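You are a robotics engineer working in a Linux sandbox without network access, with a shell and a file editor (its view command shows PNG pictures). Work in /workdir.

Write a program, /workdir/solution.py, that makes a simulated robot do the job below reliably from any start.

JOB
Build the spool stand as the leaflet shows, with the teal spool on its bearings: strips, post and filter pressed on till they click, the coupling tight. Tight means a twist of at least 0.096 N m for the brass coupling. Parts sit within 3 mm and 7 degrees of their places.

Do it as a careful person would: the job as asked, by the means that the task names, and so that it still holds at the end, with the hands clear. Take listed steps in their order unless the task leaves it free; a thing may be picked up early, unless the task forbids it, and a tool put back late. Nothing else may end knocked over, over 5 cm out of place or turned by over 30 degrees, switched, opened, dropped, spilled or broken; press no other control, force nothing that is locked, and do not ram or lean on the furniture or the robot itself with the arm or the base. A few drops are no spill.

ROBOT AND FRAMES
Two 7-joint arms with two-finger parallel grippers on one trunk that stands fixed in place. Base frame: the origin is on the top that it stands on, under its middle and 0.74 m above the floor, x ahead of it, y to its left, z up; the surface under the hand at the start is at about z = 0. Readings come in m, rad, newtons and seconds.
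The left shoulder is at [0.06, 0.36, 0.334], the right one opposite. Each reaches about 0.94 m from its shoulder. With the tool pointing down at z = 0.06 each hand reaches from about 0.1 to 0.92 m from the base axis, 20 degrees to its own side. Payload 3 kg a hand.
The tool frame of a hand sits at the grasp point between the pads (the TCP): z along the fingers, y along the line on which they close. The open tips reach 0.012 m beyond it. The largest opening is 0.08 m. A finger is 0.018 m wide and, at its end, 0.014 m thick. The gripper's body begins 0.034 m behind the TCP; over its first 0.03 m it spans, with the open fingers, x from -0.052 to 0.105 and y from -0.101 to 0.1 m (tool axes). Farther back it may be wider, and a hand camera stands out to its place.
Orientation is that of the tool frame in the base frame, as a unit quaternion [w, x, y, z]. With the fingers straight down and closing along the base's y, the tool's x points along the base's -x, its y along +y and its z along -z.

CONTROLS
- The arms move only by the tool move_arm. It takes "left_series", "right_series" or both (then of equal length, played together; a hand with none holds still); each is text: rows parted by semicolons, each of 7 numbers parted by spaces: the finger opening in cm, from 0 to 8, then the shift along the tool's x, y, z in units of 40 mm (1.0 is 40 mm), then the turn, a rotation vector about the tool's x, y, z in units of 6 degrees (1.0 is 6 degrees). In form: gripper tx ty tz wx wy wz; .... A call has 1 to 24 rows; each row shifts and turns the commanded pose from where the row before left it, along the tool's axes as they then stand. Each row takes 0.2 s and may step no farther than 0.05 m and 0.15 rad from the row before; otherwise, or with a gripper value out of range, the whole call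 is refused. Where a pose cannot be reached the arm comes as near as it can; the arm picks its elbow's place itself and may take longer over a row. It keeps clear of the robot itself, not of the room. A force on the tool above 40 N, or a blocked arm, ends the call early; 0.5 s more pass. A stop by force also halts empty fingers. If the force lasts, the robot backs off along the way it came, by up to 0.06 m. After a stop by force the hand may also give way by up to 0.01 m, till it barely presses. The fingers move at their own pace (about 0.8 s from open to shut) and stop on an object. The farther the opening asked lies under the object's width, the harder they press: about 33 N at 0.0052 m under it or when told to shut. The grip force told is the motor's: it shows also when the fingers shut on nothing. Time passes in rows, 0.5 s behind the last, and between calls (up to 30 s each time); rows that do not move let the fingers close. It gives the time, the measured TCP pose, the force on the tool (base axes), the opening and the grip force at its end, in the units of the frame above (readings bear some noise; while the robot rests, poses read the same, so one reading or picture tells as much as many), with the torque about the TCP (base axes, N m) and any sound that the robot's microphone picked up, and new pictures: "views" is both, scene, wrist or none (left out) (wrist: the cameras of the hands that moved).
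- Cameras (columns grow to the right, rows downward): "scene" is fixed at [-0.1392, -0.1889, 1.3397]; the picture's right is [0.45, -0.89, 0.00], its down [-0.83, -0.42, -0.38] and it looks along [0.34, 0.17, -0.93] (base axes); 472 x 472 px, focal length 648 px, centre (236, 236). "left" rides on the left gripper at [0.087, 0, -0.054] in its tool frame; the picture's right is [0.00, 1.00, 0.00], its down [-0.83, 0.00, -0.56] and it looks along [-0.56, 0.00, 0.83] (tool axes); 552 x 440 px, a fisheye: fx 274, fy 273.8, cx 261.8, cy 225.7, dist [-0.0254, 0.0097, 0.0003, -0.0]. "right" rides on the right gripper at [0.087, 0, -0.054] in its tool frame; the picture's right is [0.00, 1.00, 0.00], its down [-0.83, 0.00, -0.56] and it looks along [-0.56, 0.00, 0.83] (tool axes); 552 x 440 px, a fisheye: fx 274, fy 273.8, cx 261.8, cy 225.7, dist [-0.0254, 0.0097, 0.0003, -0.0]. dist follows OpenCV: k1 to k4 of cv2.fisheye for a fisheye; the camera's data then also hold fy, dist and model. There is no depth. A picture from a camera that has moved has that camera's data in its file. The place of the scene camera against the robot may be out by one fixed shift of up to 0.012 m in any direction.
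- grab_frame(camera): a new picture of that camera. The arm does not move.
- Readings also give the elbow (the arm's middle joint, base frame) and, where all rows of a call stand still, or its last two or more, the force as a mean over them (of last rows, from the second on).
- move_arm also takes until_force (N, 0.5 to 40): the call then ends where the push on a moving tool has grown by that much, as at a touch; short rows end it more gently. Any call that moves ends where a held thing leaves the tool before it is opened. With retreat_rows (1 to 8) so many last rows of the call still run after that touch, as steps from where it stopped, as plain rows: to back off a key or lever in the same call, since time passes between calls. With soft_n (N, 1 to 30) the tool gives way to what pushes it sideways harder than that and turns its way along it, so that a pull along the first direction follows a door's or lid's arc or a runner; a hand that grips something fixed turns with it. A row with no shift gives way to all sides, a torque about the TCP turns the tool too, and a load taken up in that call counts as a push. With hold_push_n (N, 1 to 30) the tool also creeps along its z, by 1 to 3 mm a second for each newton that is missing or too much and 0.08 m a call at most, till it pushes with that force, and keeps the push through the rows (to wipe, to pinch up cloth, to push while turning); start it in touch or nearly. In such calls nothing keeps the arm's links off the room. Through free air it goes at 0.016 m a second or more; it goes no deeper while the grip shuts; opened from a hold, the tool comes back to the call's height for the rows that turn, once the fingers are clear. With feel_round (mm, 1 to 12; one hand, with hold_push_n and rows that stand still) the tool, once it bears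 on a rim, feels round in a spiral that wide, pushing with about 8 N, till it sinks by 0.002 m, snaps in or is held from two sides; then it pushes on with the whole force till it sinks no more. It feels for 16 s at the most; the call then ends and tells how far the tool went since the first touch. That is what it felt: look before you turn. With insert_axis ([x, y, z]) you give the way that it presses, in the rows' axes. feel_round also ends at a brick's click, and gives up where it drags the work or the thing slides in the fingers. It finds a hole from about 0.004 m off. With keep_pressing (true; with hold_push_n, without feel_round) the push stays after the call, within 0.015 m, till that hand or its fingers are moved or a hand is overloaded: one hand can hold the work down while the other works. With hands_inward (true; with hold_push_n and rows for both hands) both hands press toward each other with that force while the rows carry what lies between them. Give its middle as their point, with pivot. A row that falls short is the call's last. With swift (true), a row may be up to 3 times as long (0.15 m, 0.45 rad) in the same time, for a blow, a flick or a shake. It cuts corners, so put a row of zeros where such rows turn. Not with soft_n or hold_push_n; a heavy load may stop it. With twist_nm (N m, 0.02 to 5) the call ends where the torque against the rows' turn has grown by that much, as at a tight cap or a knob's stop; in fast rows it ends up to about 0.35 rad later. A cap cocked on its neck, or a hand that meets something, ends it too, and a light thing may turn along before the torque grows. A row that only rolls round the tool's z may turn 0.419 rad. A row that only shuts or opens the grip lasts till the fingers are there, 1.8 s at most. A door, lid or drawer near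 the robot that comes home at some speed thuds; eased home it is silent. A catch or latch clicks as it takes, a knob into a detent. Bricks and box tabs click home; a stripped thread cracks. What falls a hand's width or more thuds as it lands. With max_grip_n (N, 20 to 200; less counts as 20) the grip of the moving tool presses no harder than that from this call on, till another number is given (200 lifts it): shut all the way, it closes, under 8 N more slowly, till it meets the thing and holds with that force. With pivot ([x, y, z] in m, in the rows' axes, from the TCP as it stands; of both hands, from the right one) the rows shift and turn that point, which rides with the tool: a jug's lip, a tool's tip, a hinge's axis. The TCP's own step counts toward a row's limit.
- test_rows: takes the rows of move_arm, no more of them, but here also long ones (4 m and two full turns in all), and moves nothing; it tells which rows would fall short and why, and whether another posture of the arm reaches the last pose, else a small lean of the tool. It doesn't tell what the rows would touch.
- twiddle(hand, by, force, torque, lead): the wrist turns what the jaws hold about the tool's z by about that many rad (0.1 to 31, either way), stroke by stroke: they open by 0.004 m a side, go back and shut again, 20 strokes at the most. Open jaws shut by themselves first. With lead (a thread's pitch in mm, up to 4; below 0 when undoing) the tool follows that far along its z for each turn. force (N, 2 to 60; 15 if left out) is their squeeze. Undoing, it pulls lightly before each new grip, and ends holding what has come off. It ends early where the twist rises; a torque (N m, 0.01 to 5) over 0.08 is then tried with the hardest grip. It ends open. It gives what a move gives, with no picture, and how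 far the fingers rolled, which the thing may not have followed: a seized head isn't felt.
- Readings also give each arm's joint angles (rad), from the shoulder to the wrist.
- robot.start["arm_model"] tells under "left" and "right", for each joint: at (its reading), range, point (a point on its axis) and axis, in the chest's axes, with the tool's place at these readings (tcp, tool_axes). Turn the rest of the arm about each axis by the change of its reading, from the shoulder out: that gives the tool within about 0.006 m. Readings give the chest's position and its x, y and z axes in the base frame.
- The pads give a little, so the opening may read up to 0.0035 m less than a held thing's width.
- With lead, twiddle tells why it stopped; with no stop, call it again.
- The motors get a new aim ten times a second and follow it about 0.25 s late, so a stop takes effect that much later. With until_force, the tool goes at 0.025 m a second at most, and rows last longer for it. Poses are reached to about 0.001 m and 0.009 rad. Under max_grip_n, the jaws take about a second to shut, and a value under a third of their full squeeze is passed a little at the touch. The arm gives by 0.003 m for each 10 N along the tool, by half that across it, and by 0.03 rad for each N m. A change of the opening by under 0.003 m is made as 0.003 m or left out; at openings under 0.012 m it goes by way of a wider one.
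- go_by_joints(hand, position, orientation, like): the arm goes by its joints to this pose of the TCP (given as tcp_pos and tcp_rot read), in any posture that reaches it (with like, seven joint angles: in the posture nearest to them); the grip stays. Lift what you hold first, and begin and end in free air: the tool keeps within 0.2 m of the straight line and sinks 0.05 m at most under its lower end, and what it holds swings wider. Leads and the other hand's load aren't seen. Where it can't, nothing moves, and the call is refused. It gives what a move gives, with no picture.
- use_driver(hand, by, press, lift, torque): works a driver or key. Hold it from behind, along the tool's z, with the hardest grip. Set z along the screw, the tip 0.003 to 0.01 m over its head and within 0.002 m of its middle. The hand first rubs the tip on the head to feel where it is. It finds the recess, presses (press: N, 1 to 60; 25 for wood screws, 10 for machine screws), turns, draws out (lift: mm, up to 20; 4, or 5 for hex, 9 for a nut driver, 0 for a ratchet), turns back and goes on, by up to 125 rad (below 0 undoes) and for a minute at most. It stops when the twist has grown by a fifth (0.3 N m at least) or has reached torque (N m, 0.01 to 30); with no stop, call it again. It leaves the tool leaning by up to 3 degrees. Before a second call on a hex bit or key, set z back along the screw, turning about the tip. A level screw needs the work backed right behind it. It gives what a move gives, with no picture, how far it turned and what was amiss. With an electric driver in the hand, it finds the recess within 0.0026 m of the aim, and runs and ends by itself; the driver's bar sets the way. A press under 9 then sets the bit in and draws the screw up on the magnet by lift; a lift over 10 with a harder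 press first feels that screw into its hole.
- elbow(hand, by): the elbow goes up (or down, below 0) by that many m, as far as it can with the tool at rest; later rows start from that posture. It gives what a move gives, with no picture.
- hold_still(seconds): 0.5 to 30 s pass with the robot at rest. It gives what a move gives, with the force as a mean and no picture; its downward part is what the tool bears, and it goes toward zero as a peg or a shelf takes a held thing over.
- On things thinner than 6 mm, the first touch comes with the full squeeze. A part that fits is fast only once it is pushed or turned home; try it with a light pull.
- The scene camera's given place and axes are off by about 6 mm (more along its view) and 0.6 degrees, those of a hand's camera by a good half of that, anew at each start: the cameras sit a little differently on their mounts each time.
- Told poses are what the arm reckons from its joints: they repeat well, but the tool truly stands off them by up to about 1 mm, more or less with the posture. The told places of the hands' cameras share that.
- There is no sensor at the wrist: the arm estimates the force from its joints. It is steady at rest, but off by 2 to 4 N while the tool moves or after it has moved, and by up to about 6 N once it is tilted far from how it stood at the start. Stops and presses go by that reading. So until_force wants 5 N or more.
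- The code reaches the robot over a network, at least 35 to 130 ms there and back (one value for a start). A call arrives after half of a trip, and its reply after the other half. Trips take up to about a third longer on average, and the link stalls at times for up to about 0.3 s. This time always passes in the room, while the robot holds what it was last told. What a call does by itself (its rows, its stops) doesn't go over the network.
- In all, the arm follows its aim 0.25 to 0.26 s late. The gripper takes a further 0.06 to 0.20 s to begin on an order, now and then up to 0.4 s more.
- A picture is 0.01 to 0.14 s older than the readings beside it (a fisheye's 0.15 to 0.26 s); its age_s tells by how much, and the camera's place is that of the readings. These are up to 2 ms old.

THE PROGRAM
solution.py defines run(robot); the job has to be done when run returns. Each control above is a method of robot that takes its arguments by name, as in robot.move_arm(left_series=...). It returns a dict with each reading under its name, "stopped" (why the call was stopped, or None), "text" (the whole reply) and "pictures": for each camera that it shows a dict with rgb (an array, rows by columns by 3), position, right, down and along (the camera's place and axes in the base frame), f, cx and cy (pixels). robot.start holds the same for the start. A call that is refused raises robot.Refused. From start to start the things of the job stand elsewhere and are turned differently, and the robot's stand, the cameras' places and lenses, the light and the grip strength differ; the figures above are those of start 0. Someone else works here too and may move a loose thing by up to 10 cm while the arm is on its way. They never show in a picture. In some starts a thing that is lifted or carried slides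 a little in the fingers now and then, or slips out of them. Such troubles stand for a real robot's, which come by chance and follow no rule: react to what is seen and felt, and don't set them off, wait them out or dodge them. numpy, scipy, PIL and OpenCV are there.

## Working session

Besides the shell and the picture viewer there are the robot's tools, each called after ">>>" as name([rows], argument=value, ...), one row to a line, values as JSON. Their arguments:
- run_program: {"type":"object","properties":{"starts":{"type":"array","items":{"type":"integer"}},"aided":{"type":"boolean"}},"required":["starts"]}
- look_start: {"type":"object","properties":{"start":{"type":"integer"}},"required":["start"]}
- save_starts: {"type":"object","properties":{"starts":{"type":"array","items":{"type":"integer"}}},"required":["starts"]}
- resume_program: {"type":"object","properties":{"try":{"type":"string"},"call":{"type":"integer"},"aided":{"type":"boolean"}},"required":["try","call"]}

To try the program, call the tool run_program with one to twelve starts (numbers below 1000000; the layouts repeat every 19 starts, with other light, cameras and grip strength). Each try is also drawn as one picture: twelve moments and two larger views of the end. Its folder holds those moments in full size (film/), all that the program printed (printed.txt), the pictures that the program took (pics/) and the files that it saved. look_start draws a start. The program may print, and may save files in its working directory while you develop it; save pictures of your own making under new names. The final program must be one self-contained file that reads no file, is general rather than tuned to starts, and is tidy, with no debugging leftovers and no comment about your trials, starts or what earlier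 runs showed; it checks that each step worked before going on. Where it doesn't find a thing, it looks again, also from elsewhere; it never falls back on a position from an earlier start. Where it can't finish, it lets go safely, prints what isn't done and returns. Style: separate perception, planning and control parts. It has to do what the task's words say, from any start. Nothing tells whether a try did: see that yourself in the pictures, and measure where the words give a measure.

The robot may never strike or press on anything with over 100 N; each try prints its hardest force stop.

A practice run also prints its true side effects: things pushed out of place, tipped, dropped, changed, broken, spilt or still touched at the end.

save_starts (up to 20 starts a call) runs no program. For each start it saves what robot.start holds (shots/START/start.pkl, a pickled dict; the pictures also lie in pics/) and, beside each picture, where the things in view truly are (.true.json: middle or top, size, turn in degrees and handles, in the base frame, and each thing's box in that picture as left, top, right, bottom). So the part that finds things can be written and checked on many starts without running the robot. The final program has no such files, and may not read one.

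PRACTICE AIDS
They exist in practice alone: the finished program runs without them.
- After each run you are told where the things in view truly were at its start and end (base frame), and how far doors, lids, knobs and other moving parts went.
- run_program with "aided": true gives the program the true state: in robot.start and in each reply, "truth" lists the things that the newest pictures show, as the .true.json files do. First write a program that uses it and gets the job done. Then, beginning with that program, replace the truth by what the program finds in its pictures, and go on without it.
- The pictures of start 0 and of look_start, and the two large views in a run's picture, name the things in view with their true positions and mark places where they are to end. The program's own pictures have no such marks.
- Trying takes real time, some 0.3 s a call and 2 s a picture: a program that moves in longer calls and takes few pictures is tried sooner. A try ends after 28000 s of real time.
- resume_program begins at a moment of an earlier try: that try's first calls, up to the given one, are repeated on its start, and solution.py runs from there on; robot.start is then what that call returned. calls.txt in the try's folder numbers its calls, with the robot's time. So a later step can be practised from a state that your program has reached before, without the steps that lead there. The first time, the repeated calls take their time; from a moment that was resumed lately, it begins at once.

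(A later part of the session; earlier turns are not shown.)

View /workdir/tmp/a.png

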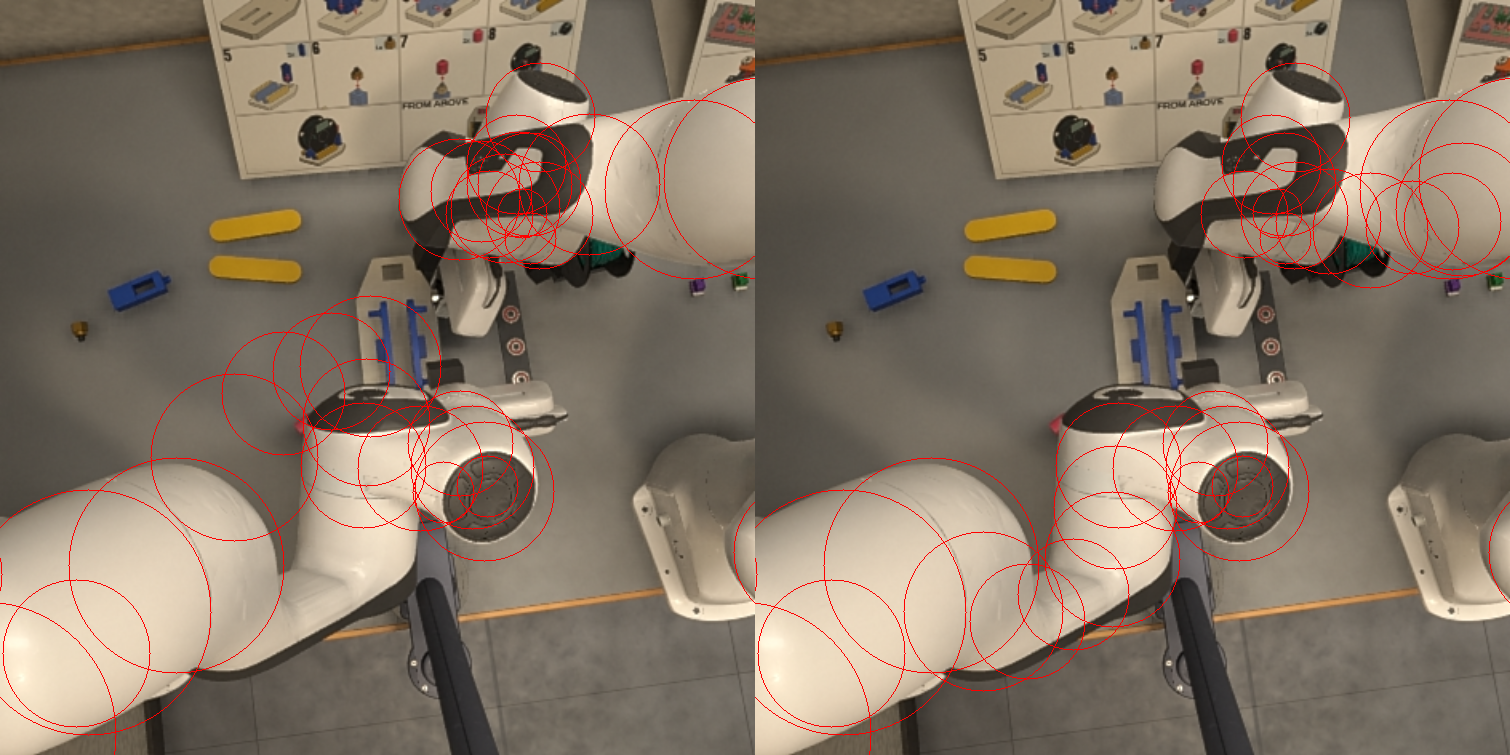

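```bash
cd /workdir; ls; wc -l dev/src/*; cat dev/src/40_kin*
```

```text
data
dev
pics
runs
shots
solution.py
start0
tmp
   171 dev/src/00_head.py
    27 dev/src/10_hand.py
    85 dev/src/15_shapes.py
    70 dev/src/16_kit.py
   261 dev/src/20_fit.py
   115 dev/src/25_find.py
   164 dev/src/30_cell.py
   354 dev/src/40_kin.py
   146 dev/src/45_grasps.py
   289 dev/src/50_plans.py
   128 dev/src/60_arm.py
   148 dev/src/65_crew.py
    86 dev/src/68_survey.py
   184 dev/src/70_skills.py
   280 dev/src/75_fitting.py
    70 dev/src/80_task.py
  2578 total
# ======================================================================================
# Planning: the arms' kinematics, clearances and paths
# ======================================================================================

# Modified Denavit-Hartenberg rows (a, d, alpha) from the shoulder out, and the tool's length.
LINKS = [(0, 0, 0), (0, 0, -np.pi / 2), (0, 0.316, np.pi / 2), (0.0825, 0, np.pi / 2),
         (-0.0825, 0.384, -np.pi / 2), (0, 0, np.pi / 2), (0.088, 0, np.pi / 2)]
TOOL_LENGTH = 0.207
JOINT_ZERO = np.array([0, 0, 0, 0, 0, np.pi, np.pi])

# Balls that cover the links: (link, x, y, z, radius).
LINK_BALLS = np.array([
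    (0, 0, -0.07, 0, 0.06), (1, 0, 0, 0.07, 0.06), (1, 0, -0.09, 0.02, 0.06), (1, 0, -0.17, 0, 0.06),
    (2, 0, 0, -0.08, 0.06), (2, 0.04, 0.04, -0.02, 0.06), (2, 0.0825, 0.06, 0, 0.055),
    (3, 0, 0, 0.06, 0.055), (3, -0.05, 0.05, 0.03, 0.06), (3, -0.0825, 0.10, 0, 0.06),
    (4, 0, 0, -0.22, 0.06), (4, 0, 0.05, -0.17, 0.05), (4, 0, 0.08, -0.12, 0.04), (4, 0, 0.085, -0.06, 0.042),
    (4, 0, 0.08, 0, 0.055), (4, 0, 0.035, 0, 0.05), (5, 0, 0, 0, 0.05), (5, 0.045, 0, 0, 0.05),
    (5, 0.088, 0.045, 0, 0.052), (5, 0.088, -0.01, 0, 0.05), (6, 0, 0, 0.075, 0.047),
    (6, 0.045, 0.02, 0.08, 0.028), (6, 0.045, -0.02, 0.08, 0.028)])
WRIST_BALLS = LINK_BALLS[:, 0] >= 5

# The fixed column under a shoulder, and the room above it that the upper arm needs even when it makes way.
ARM_FOOT = Boxes.spans((-155, 10, -97, 97, 0, 25), (-155, 72, -48, 48, 0, 140), (-130, 48, -72, 72, 0, 140), (-58, 58, -58, 58, 140, 280))
UPPER_ARM = Boxes.spans((-70, 70, -120, 120, 260, 400), (-70, 50, -60, 60, 400, 700))

ARM_MARGIN = 0.015      # the least room between an arm and a thing
ELBOW_ROOM = 0.025      # and between the two arms
LEVERS = np.array([0.6, 0.6, 0.5, 0.5, 0.25, 0.25, 0.12])       # about how far the hand goes for a radian of each joint


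class Kinematics:
    """Forward and inverse kinematics of one arm."""

    def __init__(self, side, start):
        model = start["arm_model"][side]
        mirror = np.sign(model["axis"][0][2])
        self.signs = np.array([mirror, 1, mirror, -1, mirror, -1, mirror])
        self.shoulder = np.add(start["chest position"], model["point"][0])
        self.low, self.high = np.array(model["range"]).T
        self.whim, self.taste = 0.0, np.zeros(7)        # a random share of the strain, which makes plans come out differently

    @staticmethod
    def link(index, angles):
        a, d, alpha = LINKS[index]
        c, s, ca, sa = np.cos(angles), np.sin(angles), np.cos(alpha), np.sin(alpha)
        out = np.zeros((len(angles), 4, 4))
        out[:, 0, 0], out[:, 0, 1] = c, -s
        out[:, 1, 0], out[:, 1, 1], out[:, 2, 0], out[:, 2, 1] = s * ca, c * ca, s * sa, c * sa
        out[:, 1, 2], out[:, 2, 2], out[:, :, 3] = -sa, ca, (a, -d * sa, d * ca, 1)
        return out

    def frames(self, joints):
        """For each posture, the frames of the seven links and of the tool."""
        angles = np.atleast_2d(joints) * self.signs + JOINT_ZERO
        frame, out = shift(*self.shoulder), []
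        for index in range(7):
            frame = frame @ self.link(index, angles[:, index])
            out.append(frame)
        return np.stack(out + [frame @ shift(z=TOOL_LENGTH)], 1)

    def tool(self, joints):
        return self.frames(joints)[0, 7]

    @staticmethod
    def balls(frames):
        links = frames[:, LINK_BALLS[:, 0].astype(int)]
        return np.einsum("nbij,bj->nbi", links[..., :3, :3], LINK_BALLS[:, 1:4]) + links[..., :3, 3]

    def slack(self, joints):
        """How far the nearest joint is from its limit."""
        return np.minimum(joints - self.low, self.high - joints).min(-1)

    def strain(self, joints):
        """How awkward postures are: joints near their limits, the elbow low or stretched, the wrist twisted."""
        room = np.minimum(joints - self.low, self.high - joints)
        room[..., 3] += 0.15
        return ((np.maximum(0.45 - room, 0) ** 2).sum(-1) * 12 + 0.6 * joints[..., 2] ** 2 + 0.12 * joints[..., 4] ** 2
                + 0.08 * joints[..., 0] ** 2 + 6 * np.maximum(1.0 - joints[..., 3], 0) ** 2 + self.whim * np.sin(joints @ self.taste) ** 2)

    def postures(self, pose, slack=0.06):
        """Postures that reach the pose, over the last joint's range, the easiest first."""
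        last = np.arange(self.low[6], self.high[6], 0.04) * self.signs[6] + np.pi
        wrist = pose @ shift(z=-TOOL_LENGTH) @ np.linalg.inv(self.link(6, last))
        back = np.einsum("ni,nij->nj", self.shoulder - wrist[:, :3, 3], wrist[:, :3, :3])
        upper, fore = complex(-LINKS[3][0], -LINKS[2][1]), complex(LINKS[4][0], LINKS[4][1])
        cosine = (abs(upper) ** 2 + abs(fore) ** 2 - (back ** 2).sum(1)) / (2 * abs(upper) * abs(fore))
        elbow = np.angle(upper) - np.angle(fore) + np.arccos(np.clip(cosine, -1, 1))
        span = upper * np.exp(-1j * elbow) - fore
        sine = back[:, 2] / (span.real + 1e-12)
        keep = (np.abs(cosine) < 1) & (np.abs(sine) < 1)
        last, wrist, back, elbow, span, sine = (v[keep] for v in (last, wrist, back, elbow, span, sine))
        found = []
        for roll in (np.arcsin(sine), np.pi - np.arcsin(sine)):
            bend = np.arctan2(span.imag, span.real * np.cos(roll)) - np.arctan2(back[:, 1], back[:, 0])
            outer = self.link(3, elbow) @ self.link(4, roll) @ self.link(5, bend)
            r = wrist[:, :3, :3] @ outer[:, :3, :3].transpose(0, 2, 1)
            for s in (1, -1):
                found.append(np.stack([np.arctan2(s * r[:, 1, 2], s * r[:, 0, 2]),
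                                       s * np.arccos(np.clip(r[:, 2, 2], -1, 1)),
                                       np.arctan2(s * r[:, 2, 1], -s * r[:, 2, 0]), elbow, roll, bend, last], 1))
        middle = (self.low + self.high) / 2
        joints = ((np.concatenate(found) - JOINT_ZERO) * self.signs - middle + np.pi) % (2 * np.pi) - np.pi + middle
        joints = joints[self.slack(joints) > slack]
        return joints[np.argsort(self.strain(joints))]

    def follow(self, joints, poses, agility=0.065):
        """The postures with which the arm follows the poses by the least joint motion; None at a limit or near a singularity."""
        out = []
        for pose in poses:
            for _ in range(6):
                frames = self.frames(joints)[0]
                error = np.r_[pose[:3, 3] - frames[7, :3, 3], rotvec(pose[:3, :3] @ frames[7, :3, :3].T)]
                axes = frames[:7, :3, 2] * self.signs[:, None]
                jacobian = np.vstack([np.cross(axes, frames[7, :3, 3] - frames[:7, :3, 3]).T, axes.T])
                if np.abs(error).max() < 3e-4:
                    break
                joints = joints + jacobian.T @ np.linalg.solve(jacobian @ jacobian.T + 1e-4 * np.eye(6), error)
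            else:
                return None
            if self.slack(joints) < 0.02 or np.linalg.svd(jacobian, compute_uv=False)[-1] < agility:
                return None
            out.append(joints)
        return np.array(out)


class Clearance:
    """Tells how far one arm, with its hand and load, stays from the room, itself and the other arm."""

    def __init__(self, kinematics, opening, things, load=Boxes(), margin=3 * MM):
        """things: the boxes to avoid; load: boxes in the tool frame."""
        self.kinematics, self.things = kinematics, things + (ARM_FOOT + UPPER_ARM).moved(shift(*kinematics.shoulder[:2] * (1, -1)))
        self.hand = PALM.grown(margin) + finger_boxes(opening) + load
        self.foot = ARM_FOOT.moved(shift(*kinematics.shoulder[:2]))
        self.far_hand, self.far_balls, self.hands_meet = Boxes(), np.zeros((0, 4)), False

    def beside(self, other, joints, hands_meet=False):
        """The same, while the other arm stands in those postures."""
        both, frames = copy.copy(self), other.kinematics.frames(joints)
        both.far_hand = sum((other.hand.moved(tool) for tool in frames[:, 7]), Boxes())
        both.far_balls = np.vstack([np.c_[balls, LINK_BALLS[:, 4]] for balls in other.kinematics.balls(frames)])
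        both.hands_meet = hands_meet
        return both

    def among(self, things):
        """The same among other things."""
        twin = copy.copy(self)
        twin.things = things
        return twin

    def hand_to_boxes(self, tools, things, far=0.08):
        boxes = tools[:, None] @ self.hand.poses
        n, h, t = np.nonzero(things.distances(boxes[..., :3, 3]) - np.linalg.norm(self.hand.halves, axis=1)[:, None] < far)
        gaps = np.full(len(tools), far)
        if len(n):
            np.minimum.at(gaps, n, box_gaps(boxes[n, h], self.hand.halves[h], things.poses[t], things.halves[t]))
        return gaps

    def hand_to_balls(self, tools, centres, radii):
        local = (centres - tools[:, None, :3, 3]) @ tools[:, :3, :3]
        return (self.hand.distances(local).min(-1) - radii).min(-1)

    def of_hand(self, tools):
        """Clearance of the hand at these tool poses, up to 4 cm."""
        return self.hand_to_boxes(tools, self.things + self.foot, 0.04)

    def of_arm(self, joints):
        """Clearance of the links in these postures; that of the arm from itself counts fourfold, as it is known well."""
        frames = self.kinematics.frames(joints)
        balls, radii = self.kinematics.balls(frames), LINK_BALLS[:, 4] + ARM_MARGIN
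        pairs = np.linalg.norm(balls[:, WRIST_BALLS, None] - balls[:, None, :4], axis=-1)
        return np.min([((self.things.near(balls, 0.15) + TABLE).distances(balls[:, 2:]).min(-1) - radii[2:]).min(-1),
                       (self.foot.distances(balls[:, 12:]).min(-1) - radii[12:]).min(-1),
                       4 * (self.hand_to_balls(frames[:, 7], balls[:, :12], LINK_BALLS[:12, 4]) - 5 * MM),
                       4 * (pairs - LINK_BALLS[WRIST_BALLS, 4, None] - LINK_BALLS[:4, 4]).min((1, 2))], 0)

    def from_other_arm(self, joints):
        """In these postures, the room that is left to the other arm and its hand beyond the least."""
        frames = self.kinematics.frames(joints)
        if not len(self.far_balls):
            return np.full(len(frames), np.inf)
        balls, tools, (centres, radii) = self.kinematics.balls(frames), frames[:, 7], (self.far_balls[:, :3], self.far_balls[:, 3])
        gaps = [(np.linalg.norm(balls[:, :, None] - centres, axis=-1) - LINK_BALLS[:, 4:] - radii).min((1, 2)) - ELBOW_ROOM,
                (self.far_hand.distances(balls).min(-1) - LINK_BALLS[:, 4]).min(-1) - ARM_MARGIN,
                self.hand_to_balls(tools, centres[None], radii) - ARM_MARGIN]
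        return np.min(gaps if self.hands_meet else gaps + [self.hand_to_boxes(tools, self.far_hand) - 0.01], 0)

    def of(self, joints):
        """For each posture, the clearance from the room and that from the other arm."""
        alone = np.minimum(self.of_arm(joints), self.of_hand(self.kinematics.frames(joints)[:, 7]))
        return np.c_[alone, self.from_other_arm(joints)]


def waiting_postures(kinematics, rng):
    """Easy postures with the hand in the air on the arm's own side."""
    postures = []
    for _ in range(600):
        place = rng.uniform((0.22, -0.25, 0.18), (0.62, 0.2, 0.6)) * (1, np.sign(kinematics.shoulder[1]), 1)
        tool = shift(*place + (0, kinematics.shoulder[1], 0)) @ turn(z=rng.uniform(-2, 2)) @ DOWN @ turn(y=rng.uniform(0, 0.5))
        postures += list(kinematics.postures(tool, 0.3)[:1])
    return np.array(postures)


class Line:
    """The postures with which an arm runs straight through some tool poses, and how awkward they are."""

    def __init__(self, clearance, postures, cost):
        self.clearance, self.postures, self.cost = clearance, postures, cost
        self.first, self.last = postures[0], postures[-1]


def plan_lines(clearance, poses, near=None, tries=5, variety=0.15):
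    """Lines through the poses whose postures differ by that much, the easiest first."""
    def links_gaps(postures):
        return np.minimum(clearance.of_arm(postures), clearance.from_other_arm(postures))

    kinematics = clearance.kinematics
    ends = kinematics.postures(poses[-1])
    if not len(ends) or clearance.of_hand(np.array(poses)).min() < 0 or not len(kinematics.postures(poses[0])):
        return
    way = [poses[0]] + [p for a, b in zip(poses, poses[1:]) for p in between(a, b, 0.015, 0.12)]
    if clearance.of_hand(np.array(way)).min() < 0:
        return
    ends = ends[::1 + len(ends) // 60]
    gaps = links_gaps(ends)
    costs = kinematics.strain(ends) + 40 * np.maximum(0.02 - gaps, 0)
    if near is not None:
        costs = costs + 0.25 * np.linalg.norm(ends - near, axis=1)
    tried = []
    for index in np.argsort(costs):
        if len(tried) < tries and gaps[index] > 0 and all(np.abs(ends[index] - q).max() > variety for q in tried):
            tried.append(ends[index])
            back = kinematics.follow(ends[index], way[::-1])
            if back is not None and links_gaps(back).min() > 0 and kinematics.slack(back).min() > 0.05:
                cramped = 100 * max(0.02 - clearance.of(back[-1]).min(), 0)
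                yield Line(clearance, back[::-1], costs[index] + 0.3 * kinematics.strain(back[-1]) + cramped)


def plan_line(clearance, poses, near=None, tries=5):
    return next(plan_lines(clearance, poses, near, tries), None)


def plan_together(lines, helping):
    """Of lines for one arm and lines for the other, the easiest two that leave each other room: (cost, line, line) or None."""
    def samples(line):
        return line.postures[np.linspace(0, len(line.postures) - 1, 4).astype(int)]

    if not lines or not helping:
        return None
    own, other = (np.array([Kinematics.balls(line.clearance.kinematics.frames(line.last))[0] for line in group])
                  for group in (lines, helping))
    gaps = np.linalg.norm(own[:, None, :, None] - other[None, :, None], axis=-1) - LINK_BALLS[:, 4:] - LINK_BALLS[:, 4]
    gaps = gaps.min((2, 3)) - ELBOW_ROOM
    costs = np.add.outer([line.cost for line in lines], [line.cost for line in helping]) + 40 * np.maximum(0.03 - gaps, 0)
    for a, b in zip(*np.unravel_index(np.argsort(costs, None), costs.shape)):
        far = [helping[b].first, helping[b].last]
        if gaps[a, b] > 0 and lines[a].clearance.beside(helping[b].clearance, far).from_other_arm(samples(lines[a])).min() > 0:
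            return costs[a, b], lines[a], helping[b]
    return None


def plan_run(clearance, posture, way, wanted=0.01):
    """The postures along the free part of a straight run from this posture; way is a shift in the base frame."""
    kinematics, run = clearance.kinematics, [posture]
    start = kinematics.tool(posture)
    least = np.minimum(clearance.of(posture) - 1 * MM, wanted)
    for tool in between(start, shift(*way) @ start, 0.02, 1):
        onward = kinematics.follow(run[-1], [tool])
        if onward is None or kinematics.slack(onward[0]) < 0.1 or (clearance.of(onward) < least).any():
            break
        run.append(onward[0])
    return run


def plan_escape(clearance, posture, rng, wanted):
    """This posture and, if it is in close quarters, small steps from it each of which gains room."""
    def room(postures):
        gaps = np.minimum(clearance.of(postures), wanted)
        return gaps.min(1) + 0.05 * gaps.sum(1)

    way, heading = [posture], 0
    while len(way) < 16 and clearance.of(way[-1]).min() < wanted:
        steps = heading + rng.normal(size=(60, 7)) * 0.005 / LEVERS
        steps = way[-1] + steps * (0.03 / (np.abs(steps) @ LEVERS))[:, None]
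        rooms = np.where(clearance.kinematics.slack(steps) > 0.05, room(steps), -np.inf)
        if rooms.max() < room(way[-1]) + 0.2 * MM:
            break
        way.append(steps[np.argmax(rooms)])
        heading = (way[-1] - way[-2]) / 2
    return way


def is_handy(tool):
    """Whether a tool pose is one that a path may lead through: before the trunk, and not pointing up."""
    return tool[2, 2] < 0 and tool[0, 3] > 0.05 and 0.05 < tool[2, 3] < 0.55


def plan_path(clearance, start, goal, rng, attempts=300, wanted=0.025):
    """Postures between which straight joint moves lead from start to goal, without the start; None if none are found.

    Two trees grow from the ends till they meet. Near an end that is in close quarters, less room is asked for.
    """
    def stride(a, b):
        """The farthest posture on the way from a to b up to which that is free."""
        way = np.linspace(a, b, 2 + int(np.abs(b - a) @ LEVERS / 0.025))
        for first in range(1, len(way), 8):
            steps = way[first:first + 8]
            needed = np.minimum((end_gaps + 0.04 * (np.abs(steps[:, None] - ends) @ LEVERS)[..., None]).min(1), wanted)
            blocked = (clearance.of(steps) < needed).any(1)
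            if blocked.any():
                return way[first + np.argmax(blocked) - 1]
        return b

    def grow(branches, aim):
        nearest = branches[np.argmin(np.abs([branch[-1] - aim for branch in branches]) @ LEVERS)]
        reached = stride(nearest[-1], aim)
        branches += [nearest + [reached]] * bool((reached != nearest[-1]).any())
        return nearest + [reached]

    def shortened(path):
        out = path[:1]
        while len(path) > 1:
            path = path[next(i for i in range(len(path) - 1, 0, -1) if i == 1 or stride(path[0], path[i]) is path[i]):]
            out.append(path[0])
        return out

    kinematics = clearance.kinematics
    trees, paths = [[plan_escape(clearance, end, rng, wanted + 0.01)] for end in (start, goal)], []
    ends = np.array(trees[0][0] + trees[1][0])
    end_gaps = np.minimum(clearance.of(ends), wanted) - 2 * MM
    if stride(start, goal) is goal:
        return [goal]
    for attempt in range(attempts):
        tree, other = trees[attempt % 2], trees[1 - attempt % 2]
        branch = tree[rng.integers(len(tree)) if rng.random() < 0.6 else 0]
        if attempt % 4 < 2:
            heading = unit(rng.normal(size=3) + (0, np.sign(kinematics.shoulder[1]), 0.7))
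            run = plan_run(clearance, branch[-1], heading * rng.uniform(0.1, 0.3), wanted)[1:]
            one = branch + list(itertools.takewhile(lambda posture: is_handy(kinematics.tool(posture)), run))
            tree += [one] * (len(one) > len(branch))
        else:
            aim = branch[-1] + rng.random() * (other[0][-1] - branch[-1]) + rng.normal(size=7) * rng.uniform(0.1, 0.6)
            aim = np.clip(aim, kinematics.low + 0.12, kinematics.high - 0.12)
            one = grow(tree, aim) if is_handy(kinematics.tool(aim)) else branch
        two = one[-1] is not branch[-1] and grow(other, one[-1])
        if two and two[-1] is one[-1]:
            paths.append(shortened((one + two[-2::-1])[::-1 if attempt % 2 else 1]))
        if len(paths) == 4 or paths and attempt > 60:
            break
    return min(paths, key=lambda path: np.linalg.norm(np.diff(path, axis=0) * LEVERS, axis=1).sum() + 0.1 * len(path))[1:] if paths else None


def along(path, spacing=0.12):
    """Postures all along a path."""
    return [q for a, b in zip(path, path[1:]) for q in np.linspace(a, b, 2 + int(np.abs(b - a) @ LEVERS / spacing))[1:]]
```

```bash
cd /workdir; cat dev/src/00_head.py dev/src/10_hand.py dev/src/15_shapes.py dev/src/16_kit.py
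```

```text
"""Builds the spool stand of the leaflet with two arms.

The file has four parts: geometry and the shapes of the kit, perception, planning, and control.
Lengths are in metres, angles in radians, and poses are 4 x 4 matrices in the base frame.
"""
import contextlib
import copy
import functools
import itertools
import re

import cv2
import numpy as np
from scipy import ndimage
from scipy.spatial import ConvexHull
from scipy.spatial.transform import Rotation

MM = 0.001
DEG = np.pi / 180
SIDES = ("left", "right")
OTHER = {"left": "right", "right": "left"}


class Trouble(Exception):
    """A step did not work out; the text tells what was seen or felt."""


class NoWay(Trouble):
    """An arm has not set out, since it finds no free way."""


# ======================================================================================
# Geometry
# ======================================================================================

def pose_of(rot=np.eye(3), pos=(0, 0, 0)):
    pose = np.eye(4)
    pose[:3, :3], pose[:3, 3] = rot, pos
    return pose


def shift(x=0.0, y=0.0, z=0.0):
    return pose_of(pos=(x, y, z))


def turn(x=0.0, y=0.0, z=0.0):
    """The rotation with this rotation vector."""
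    return pose_of(cv2.Rodrigues(np.array([x, y, z], float))[0])


def from_axes(y, z, pos=(0, 0, 0)):
    """The pose with this z axis whose y axis is as near to the given one as can be."""
    z = unit(z)
    x = unit(np.cross(y, z))
    return pose_of(np.stack([x, np.cross(z, x), z], 1), pos)


def inverse(pose):
    return pose_of(pose[:3, :3].T, -pose[:3, :3].T @ pose[:3, 3])


def apply(pose, points):
    return np.asarray(points, float) @ pose[:3, :3].T + pose[:3, 3]


def unit(vectors):
    vectors = np.asarray(vectors, float)
    return vectors / (np.linalg.norm(vectors, axis=-1, keepdims=True) + 1e-12)


def rotvec(rot):
    return Rotation.from_matrix(rot[:3, :3]).as_rotvec()


def yaw_of(pose):
    return np.arctan2(pose[1, 0], pose[0, 0])


def apart(a, b):
    """Distance and angle between two poses."""
    return np.linalg.norm(a[:3, 3] - b[:3, 3]), np.linalg.norm(rotvec(a[:3, :3].T @ b[:3, :3]))


def blend(a, b, share):
    """The pose that share of the way from a to b."""
    rot = a @ turn(*share * rotvec(a[:3, :3].T @ b[:3, :3]))
    return pose_of(rot[:3, :3], a[:3, 3] + share * (b[:3, 3] - a[:3, 3]))


def between(a, b, step, angle_step):
    """Poses on the straight way from a (left out) to b, no farther apart than the steps."""
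    distance, angle = apart(a, b)
    count = max(1, int(np.ceil(max(distance / step, angle / angle_step))))
    return [blend(a, b, (k + 1) / count) for k in range(count)]


class Boxes:
    """A set of oriented boxes."""

    def __init__(self, poses=(), halves=()):
        self.poses = np.array(poses, float).reshape(-1, 4, 4)
        self.halves = np.array(halves, float).reshape(-1, 3)

    @staticmethod
    def spans(*spans):
        """Boxes from (x0, x1, y0, y1, z0, z1) in millimetres."""
        spans = np.array(spans, float).reshape(-1, 3, 2) * MM
        return Boxes([shift(*s.mean(1)) for s in spans], np.abs(spans[..., 1] - spans[..., 0]) / 2)

    def __add__(self, other):
        return Boxes(np.concatenate([self.poses, other.poses]), np.concatenate([self.halves, other.halves]))

    def __len__(self):
        return len(self.halves)

    def moved(self, pose):
        return Boxes(pose @ self.poses, self.halves)

    def grown(self, margin):
        return Boxes(self.poses, self.halves + margin)

    def distances(self, points):
        """Signed distance of each point to each box."""
        rots = self.poses[:, :3, :3]
        local = points @ rots.transpose(1, 0, 2).reshape(3, -1)
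        local = local.reshape(*points.shape[:-1], -1, 3) - np.einsum("bi,bij->bj", self.poses[:, :3, 3], rots)
        over = np.abs(local) - self.halves
        x, y, z = over[..., 0], over[..., 1], over[..., 2]
        outside = np.sqrt(np.maximum(x, 0) ** 2 + np.maximum(y, 0) ** 2 + np.maximum(z, 0) ** 2)
        return outside + np.minimum(np.maximum(np.maximum(x, y), z), 0)

    def gaps(self, other):
        """The gap between each of these boxes and each of the others."""
        a, b = np.indices((len(self), len(other))).reshape(2, -1)
        return box_gaps(self.poses[a], self.halves[a], other.poses[b], other.halves[b]).reshape(len(self), len(other))

    def near(self, points, distance):
        """Those of the boxes that may come within this distance of the box round the points."""
        points = points.reshape(-1, 3)
        low, high = points.min(0) - distance, points.max(0) + distance
        extents = np.einsum("bij,bj->bi", np.abs(self.poses[:, :3, :3]), self.halves)
        keep = ((self.poses[:, :3, 3] + extents > low) & (self.poses[:, :3, 3] - extents < high)).all(1)
        return Boxes(self.poses[keep], self.halves[keep])

    def hide(self, eye, points):
        """Which of the points lie behind a box as seen from the eye."""
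        rots = self.poses[:, :3, :3]
        origin = np.einsum("bi,bij->bj", eye - self.poses[:, :3, 3], rots)
        rays = np.einsum("ni,bij->nbj", points - eye, rots) + 1e-12
        one, two = (-self.halves - origin) / rays, (self.halves - origin) / rays
        enter, leave = np.minimum(one, two).max(-1), np.maximum(one, two).min(-1)
        return ((enter < leave) & (enter > 0) & (enter < 1)).any(-1)


def box_gaps(poses_a, halves_a, poses_b, halves_b):
    """For pairs of boxes, the widest gap along a separating axis (below zero: they overlap)."""
    rot_a = poses_a[:, :3, :3]
    c = rot_a.transpose(0, 2, 1) @ poses_b[:, :3, :3]
    t = np.einsum("ni,nij->nj", poses_b[:, :3, 3] - poses_a[:, :3, 3], rot_a)
    m = np.abs(c)
    face_a = np.abs(t) - halves_a - np.einsum("nij,nj->ni", m, halves_b)
    face_b = np.abs(np.einsum("ni,nij->nj", t, c)) - halves_b - np.einsum("nij,ni->nj", m, halves_a)
    i, k = [1, 2, 0], [2, 0, 1]
    edge = (np.abs(t[:, k, None] * c[:, i] - t[:, i, None] * c[:, k])
            - halves_a[:, i, None] * m[:, k] - halves_a[:, k, None] * m[:, i]
            - halves_b[:, None, i] * m[:, :, k] - halves_b[:, None, k] * m[:, :, i])
    length = np.sqrt(np.maximum(1 - c * c, 1e-9))
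    edge = np.where(length > 0.05, edge / length, -np.inf)
    return np.maximum(np.maximum(face_a.max(1), face_b.max(1)), edge.max((1, 2)))


# ======================================================================================
# Shapes of the hand and of the kit
# ======================================================================================

TIP = 0.012             # how far the fingers reach beyond the TCP
LENS = from_axes((-0.8262, 0, -0.5634), (-0.5634, 0, 0.8262), (0.087, 0, -0.054))   # camera in the tool frame
DOWN = turn(y=np.pi)    # fingers down, camera towards the robot

GRIPPER = Boxes.spans((-20, 20, -102, 102, -60, -34), (-23, 23, -102, 102, -100, -60), (-31, 31, -55, 55, -104, -55))
CAMERA = Boxes.spans((-22, 22, -10, 24, -26, 1)).moved(LENS) + Boxes.spans((25, 85, -12, 12, -125, -85))
PALM = GRIPPER + CAMERA + Boxes.spans((-52.5, 0, -18, 18, -100, -46))


def finger_boxes(opening):
    half = opening / 2 / MM
    return Boxes.spans(*[span for s in (1, -1) for span in (
        (-9, 9, s * half, s * (half + 14.5), -9, 12), (-10.5, 10.5, s * half, s * (half + 26), -34, -9))])


WRIST = Boxes.spans((-48, 48, -48, 48, -260, -100))


def finger_shadows(opening):
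    """What the fingers hide, with a little to spare."""
    return finger_boxes(opening).grown(0.5 * MM)


# For each colour, the weights of red, green and blue whose sum is high on it and low on its surroundings.
KEYS = {"blue": (-0.6, -0.4, 1), "yellow": (0.5, 0.5, -1), "pink": (1, -0.8, -0.2), "brass": (0.8, 0.2, -1),
        "red": (1, -0.6, -0.4), "teal": (-1, 0.6, 0.4), "white": (0.4, 0.35, 0.25), "black": (-0.4, -0.35, -0.25)}
COLOURS = list(KEYS)


def ring(radius, x=0.0, y=0.0, corners=28):
    angles = np.arange(corners) * 2 * np.pi / corners
    return np.c_[x + radius * np.cos(angles), y + radius * np.sin(angles)]


def oblong(x0, x1, y0, y1, radius=0.0):
    """A rectangle with round corners, anticlockwise."""
    angles = np.linspace(0, np.pi / 2, 7 if radius else 1)
    centres = [(x1 - radius, y1 - radius), (x0 + radius, y1 - radius), (x0 + radius, y0 + radius), (x1 - radius, y0 + radius)]
    return np.array([(x + radius * np.cos(a + k * np.pi / 2), y + radius * np.sin(a + k * np.pi / 2))
                     for k, (x, y) in enumerate(centres) for a in angles])


def layers(*pairs):
    """The corners of outlines at their heights: outline, z, outline, z, ..."""
    return np.vstack([np.c_[outline, np.full(len(outline), z)] for outline, z in zip(pairs[::2], pairs[1::2])])


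def prism(outline, z0, z1):
    return layers(outline, z0, outline, z1)


class Shape:
    """A thing as convex pieces, with points on its edges for the camera and boxes for the planner."""

    def __init__(self, pieces, boxes, marks=(), spacing=2.5):
        """pieces: (corners, colour or None); marks: (outline with its colour to the left, z, facing, colour); in mm."""
        self.boxes = boxes
        self.planes, self.piece_colours, samples = [], [], []
        for corners, colour in pieces:
            hull = ConvexHull(corners)
            self.planes.append(np.unique(hull.equations.round(5), axis=0) * (1, 1, 1, MM))
            self.piece_colours.append(COLOURS.index(colour) if colour else -1)
            for face, slot in itertools.product(range(len(hull.simplices)) if colour else (), range(3)):
                other = hull.neighbors[face, slot]
                one, two = hull.equations[[face, other], :3]
                if face < other and one @ two < 0.9999:
                    a, b = corners[np.delete(hull.simplices[face], slot)]
                    samples += [(*p, *unit(b - a), *one, *two, COLOURS.index(colour), 0) for p in self.along(a, b, spacing)]
        for outline, z, facing, colour in marks:
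            corners = layers(outline, z)
            for a, b in zip(corners, np.roll(corners, -1, 0)):
                outward = np.cross(unit(b - a), (0, 0, 1))
                samples += [(*p, *unit(b - a), 0, 0, facing, *outward, COLOURS.index(colour), 1) for p in self.along(a, b, spacing)]
        samples = np.array(samples)
        self.points, self.tangents = samples[:, :3] * MM, samples[:, 3:6]
        self.faces, self.others = samples[:, 6:9], samples[:, 9:12]
        self.colours, self.is_mark = samples[:, 12].astype(int), samples[:, 13] > 0
        self.corners = np.vstack([corners for corners, _ in pieces]) * MM
        self.middle = (self.corners.min(0) + self.corners.max(0)) / 2
        self.radius = np.linalg.norm(self.corners - self.middle, axis=1).max()

    @staticmethod
    def along(a, b, spacing):
        count = max(1, int(np.linalg.norm(b - a) / spacing))
        return a + (np.arange(count)[:, None] + 0.5) / count * (b - a)

    def edges_seen_from(self, eye):
        """The points on the outline and on the marks that face the eye, with their outward directions."""
        rays = unit(eye - self.points)
        one, two = (rays * self.faces).sum(1), (rays * self.others).sum(1)
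        index = np.nonzero(np.where(self.is_mark, one > 0.25, one * two < 0))[0]
        across = unit(np.cross(self.tangents[index], rays[index]))
        side = self.others[index] + self.faces[index] * ~self.is_mark[index, None]
        return index, across * np.sign((across * side).sum(1))[:, None]

    def hits(self, eye, points):
        """Where the ray from the eye through each point enters each piece (1 at the point, infinite for a miss)."""
        out = np.full((len(points), len(self.planes)), np.inf)
        rays = points - eye
        near = np.linalg.norm(np.cross(unit(rays), self.middle - eye), axis=1) < self.radius
        for index, planes in enumerate(self.planes if near.any() else ()):
            slopes = rays[near] @ planes[:, :3].T + 1e-15
            at = -(planes[:, :3] @ eye + planes[:, 3]) / slopes
            enter, leave = np.where(slopes < 0, at, -np.inf).max(1), np.where(slopes > 0, at, np.inf).min(1)
            out[near, index] = np.where((enter < leave) & (enter > 0), enter, np.inf)
        return out


# The kit, in millimetres. The base's origin is under its middle, with y towards its nose. A frame's origin is on
# its back between the pins, with y towards its top edge; a strip's is on its face with the holes. The other parts
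# have z along their axis, from the end that goes on first.
BASE_TOP, SLOT_X, SLOT_Y, SOCKET_Y = 14.0, 16.5, -26.0, 76.0
PIN_X, PIN_TOP, PLATE, SHOULDER, RIB_TOP = 45.2, 23.8, 8.0, 23.5, 18.0
POST_TOP = 67.8

BASE_OUTLINE = np.array([(42, -96), (50, -88), (50, 44), (24, 96), (-24, 96), (-50, 44), (-50, -88), (-42, -96)], float)
BASE_HOLES = [oblong(x - 4.4, x + 4.4, SLOT_Y - 30.4, SLOT_Y + 30.4) for x in (SLOT_X, -SLOT_X)]
BASE_HOLES.append(oblong(-13.4, 13.4, SOCKET_Y - 10.4, SOCKET_Y + 10.4))
BASE = Shape([(prism(BASE_OUTLINE, 0, BASE_TOP), None)], Boxes.spans((-50, 50, -96, 62, 0, 14), (-38, 38, 62, 96, 0, 14)),
             [(outline, BASE_TOP, 1, "white") for outline in [BASE_OUTLINE] + [hole[::-1] for hole in BASE_HOLES]], 3.0)

FRAME = Shape([(prism(oblong(-59, 59, -SHOULDER, 13.5, 11.5), 0, PLATE), "blue"), (prism(oblong(-30, 30, -35, -20), 0, PLATE), "blue"),
               (prism(oblong(-14.4, 14.4, -13.5, -5.9), 4, RIB_TOP), "blue")]
              + [(layers(ring(3.8, x), 4, ring(3.8, x), 22.2, ring(3.1, x), PIN_TOP), "blue") for x in (PIN_X, -PIN_X)]
              + [(prism(ring(5.3, x), 4, 9.5), "blue") for x in (PIN_X, -PIN_X)],
              Boxes.spans((-59, 59, -23.5, 13.5, 0, 8), (-30, 30, -35, -23, 0, 8), (-14, 14, -13.5, -5.5, 8, 18),
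                          (41.5, 49.5, -4, 4, 8, 24), (-49.5, -41.5, -4, 4, 8, 24)))

STRIP = Shape([(prism(np.vstack([ring(14, 45), ring(14, -45)]), 0, 9), "yellow")], Boxes.spans((-59, 59, -14, 14, 0, 9)))

SEAL = [(outline, z, np.sign(z), "red") for outline in (ring(8.7), ring(5.9, corners=20)[::-1]) for z in (3.5, -3.5)]
BEARING = Shape([(prism(ring(11), -3.5, 3.5), None)], Boxes.spans((-11, 11, -11, 11, -3.5, 3.5)), SEAL)

POST = Shape([(prism(oblong(-13, 13, -10, 10), 0, POST_TOP), "blue"), (layers(ring(4), 60, ring(4), 75.5, ring(3), 77), "blue")],
             Boxes.spans((-13, 13, -10, 10, 0, POST_TOP), (-4, 4, -4, 4, POST_TOP, 77)), spacing=2.0)

COUPLING = Shape([(prism(ring(9 / np.cos(np.pi / 6), corners=6), 0, 12), "brass"), (prism(ring(7.5), 6, 16), "brass"),
                  (prism(ring(4), 10, 23), "black")], Boxes.spans((-10.4, 10.4, -9, 9, 0, 16), (-4, 4, -4, 4, 16, 23)), spacing=1.2)

FILTER = Shape([(layers(ring(11), 0, ring(11), 22, ring(5), 28), "pink")], Boxes.spans((-11, 11, -11, 11, 0, 28)), spacing=1.8)


SPOOL = Shape([(prism(ring(80, corners=72), z, z + 3), "black") for z in (-28, 25)] + [(prism(ring(62, corners=48), -25, 25), "teal")],
              Boxes([turn(z=k * np.pi / 6) for k in range(6)], [(0.08, 0.0215, 0.028)] * 6), spacing=6.0)

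LEAFLET_SLOPE = np.arctan2(265, 186)
LEAFLET = Shape([(prism(oblong(-210, 210, 0, 324), -1, 0), None)], Boxes.spans((-210, 210, 0, 324, -200, 2)),
                [(oblong(-210, 210, 0, 324), 0, 1, "white")], 8.0)


class Kind:
    """A sort of part: how many the kit has, its shape and colour, and the ways in which it can lie (the usual one first)."""

    def __init__(self, name, count, shape, colour, *attitudes):
        self.name, self.count, self.shape, self.colour = name, count, shape, colour
        self.rests = [self.resting(attitude) for attitude in attitudes]

    def resting(self, attitude):
        """The pose in which it lies so on the table, with its middle over the origin."""
        corners = apply(attitude, self.shape.corners)
        low, high = corners.min(0), corners.max(0)
        return shift(*-(low + high)[:2] / 2, -low[2]) @ attitude


UPRIGHT, UPSIDE_DOWN, ON_SIDE = np.eye(4), turn(x=np.pi), turn(y=np.pi / 2) @ turn(z=np.pi / 2)
KINDS = {kind.name: kind for kind in (
    Kind("base", 1, BASE, "white", turn(z=np.pi / 2)),
    Kind("frame", 2, FRAME, "blue", UPRIGHT),
    Kind("bearing", 4, BEARING, "red", UPRIGHT),
    Kind("strip", 2, STRIP, "yellow", UPRIGHT),
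    Kind("post", 1, POST, "blue", ON_SIDE),
    Kind("coupling", 1, COUPLING, "brass", ON_SIDE),
    Kind("filter", 1, FILTER, "pink", ON_SIDE),
    Kind("spool", 1, SPOOL, "teal", turn(x=np.pi / 2)))}
KINDS["bearing"].rests.insert(0, shift(z=0.0145))
KINDS["spool"].rests = [shift(z=0.004) @ KINDS["spool"].rests[0]]
```

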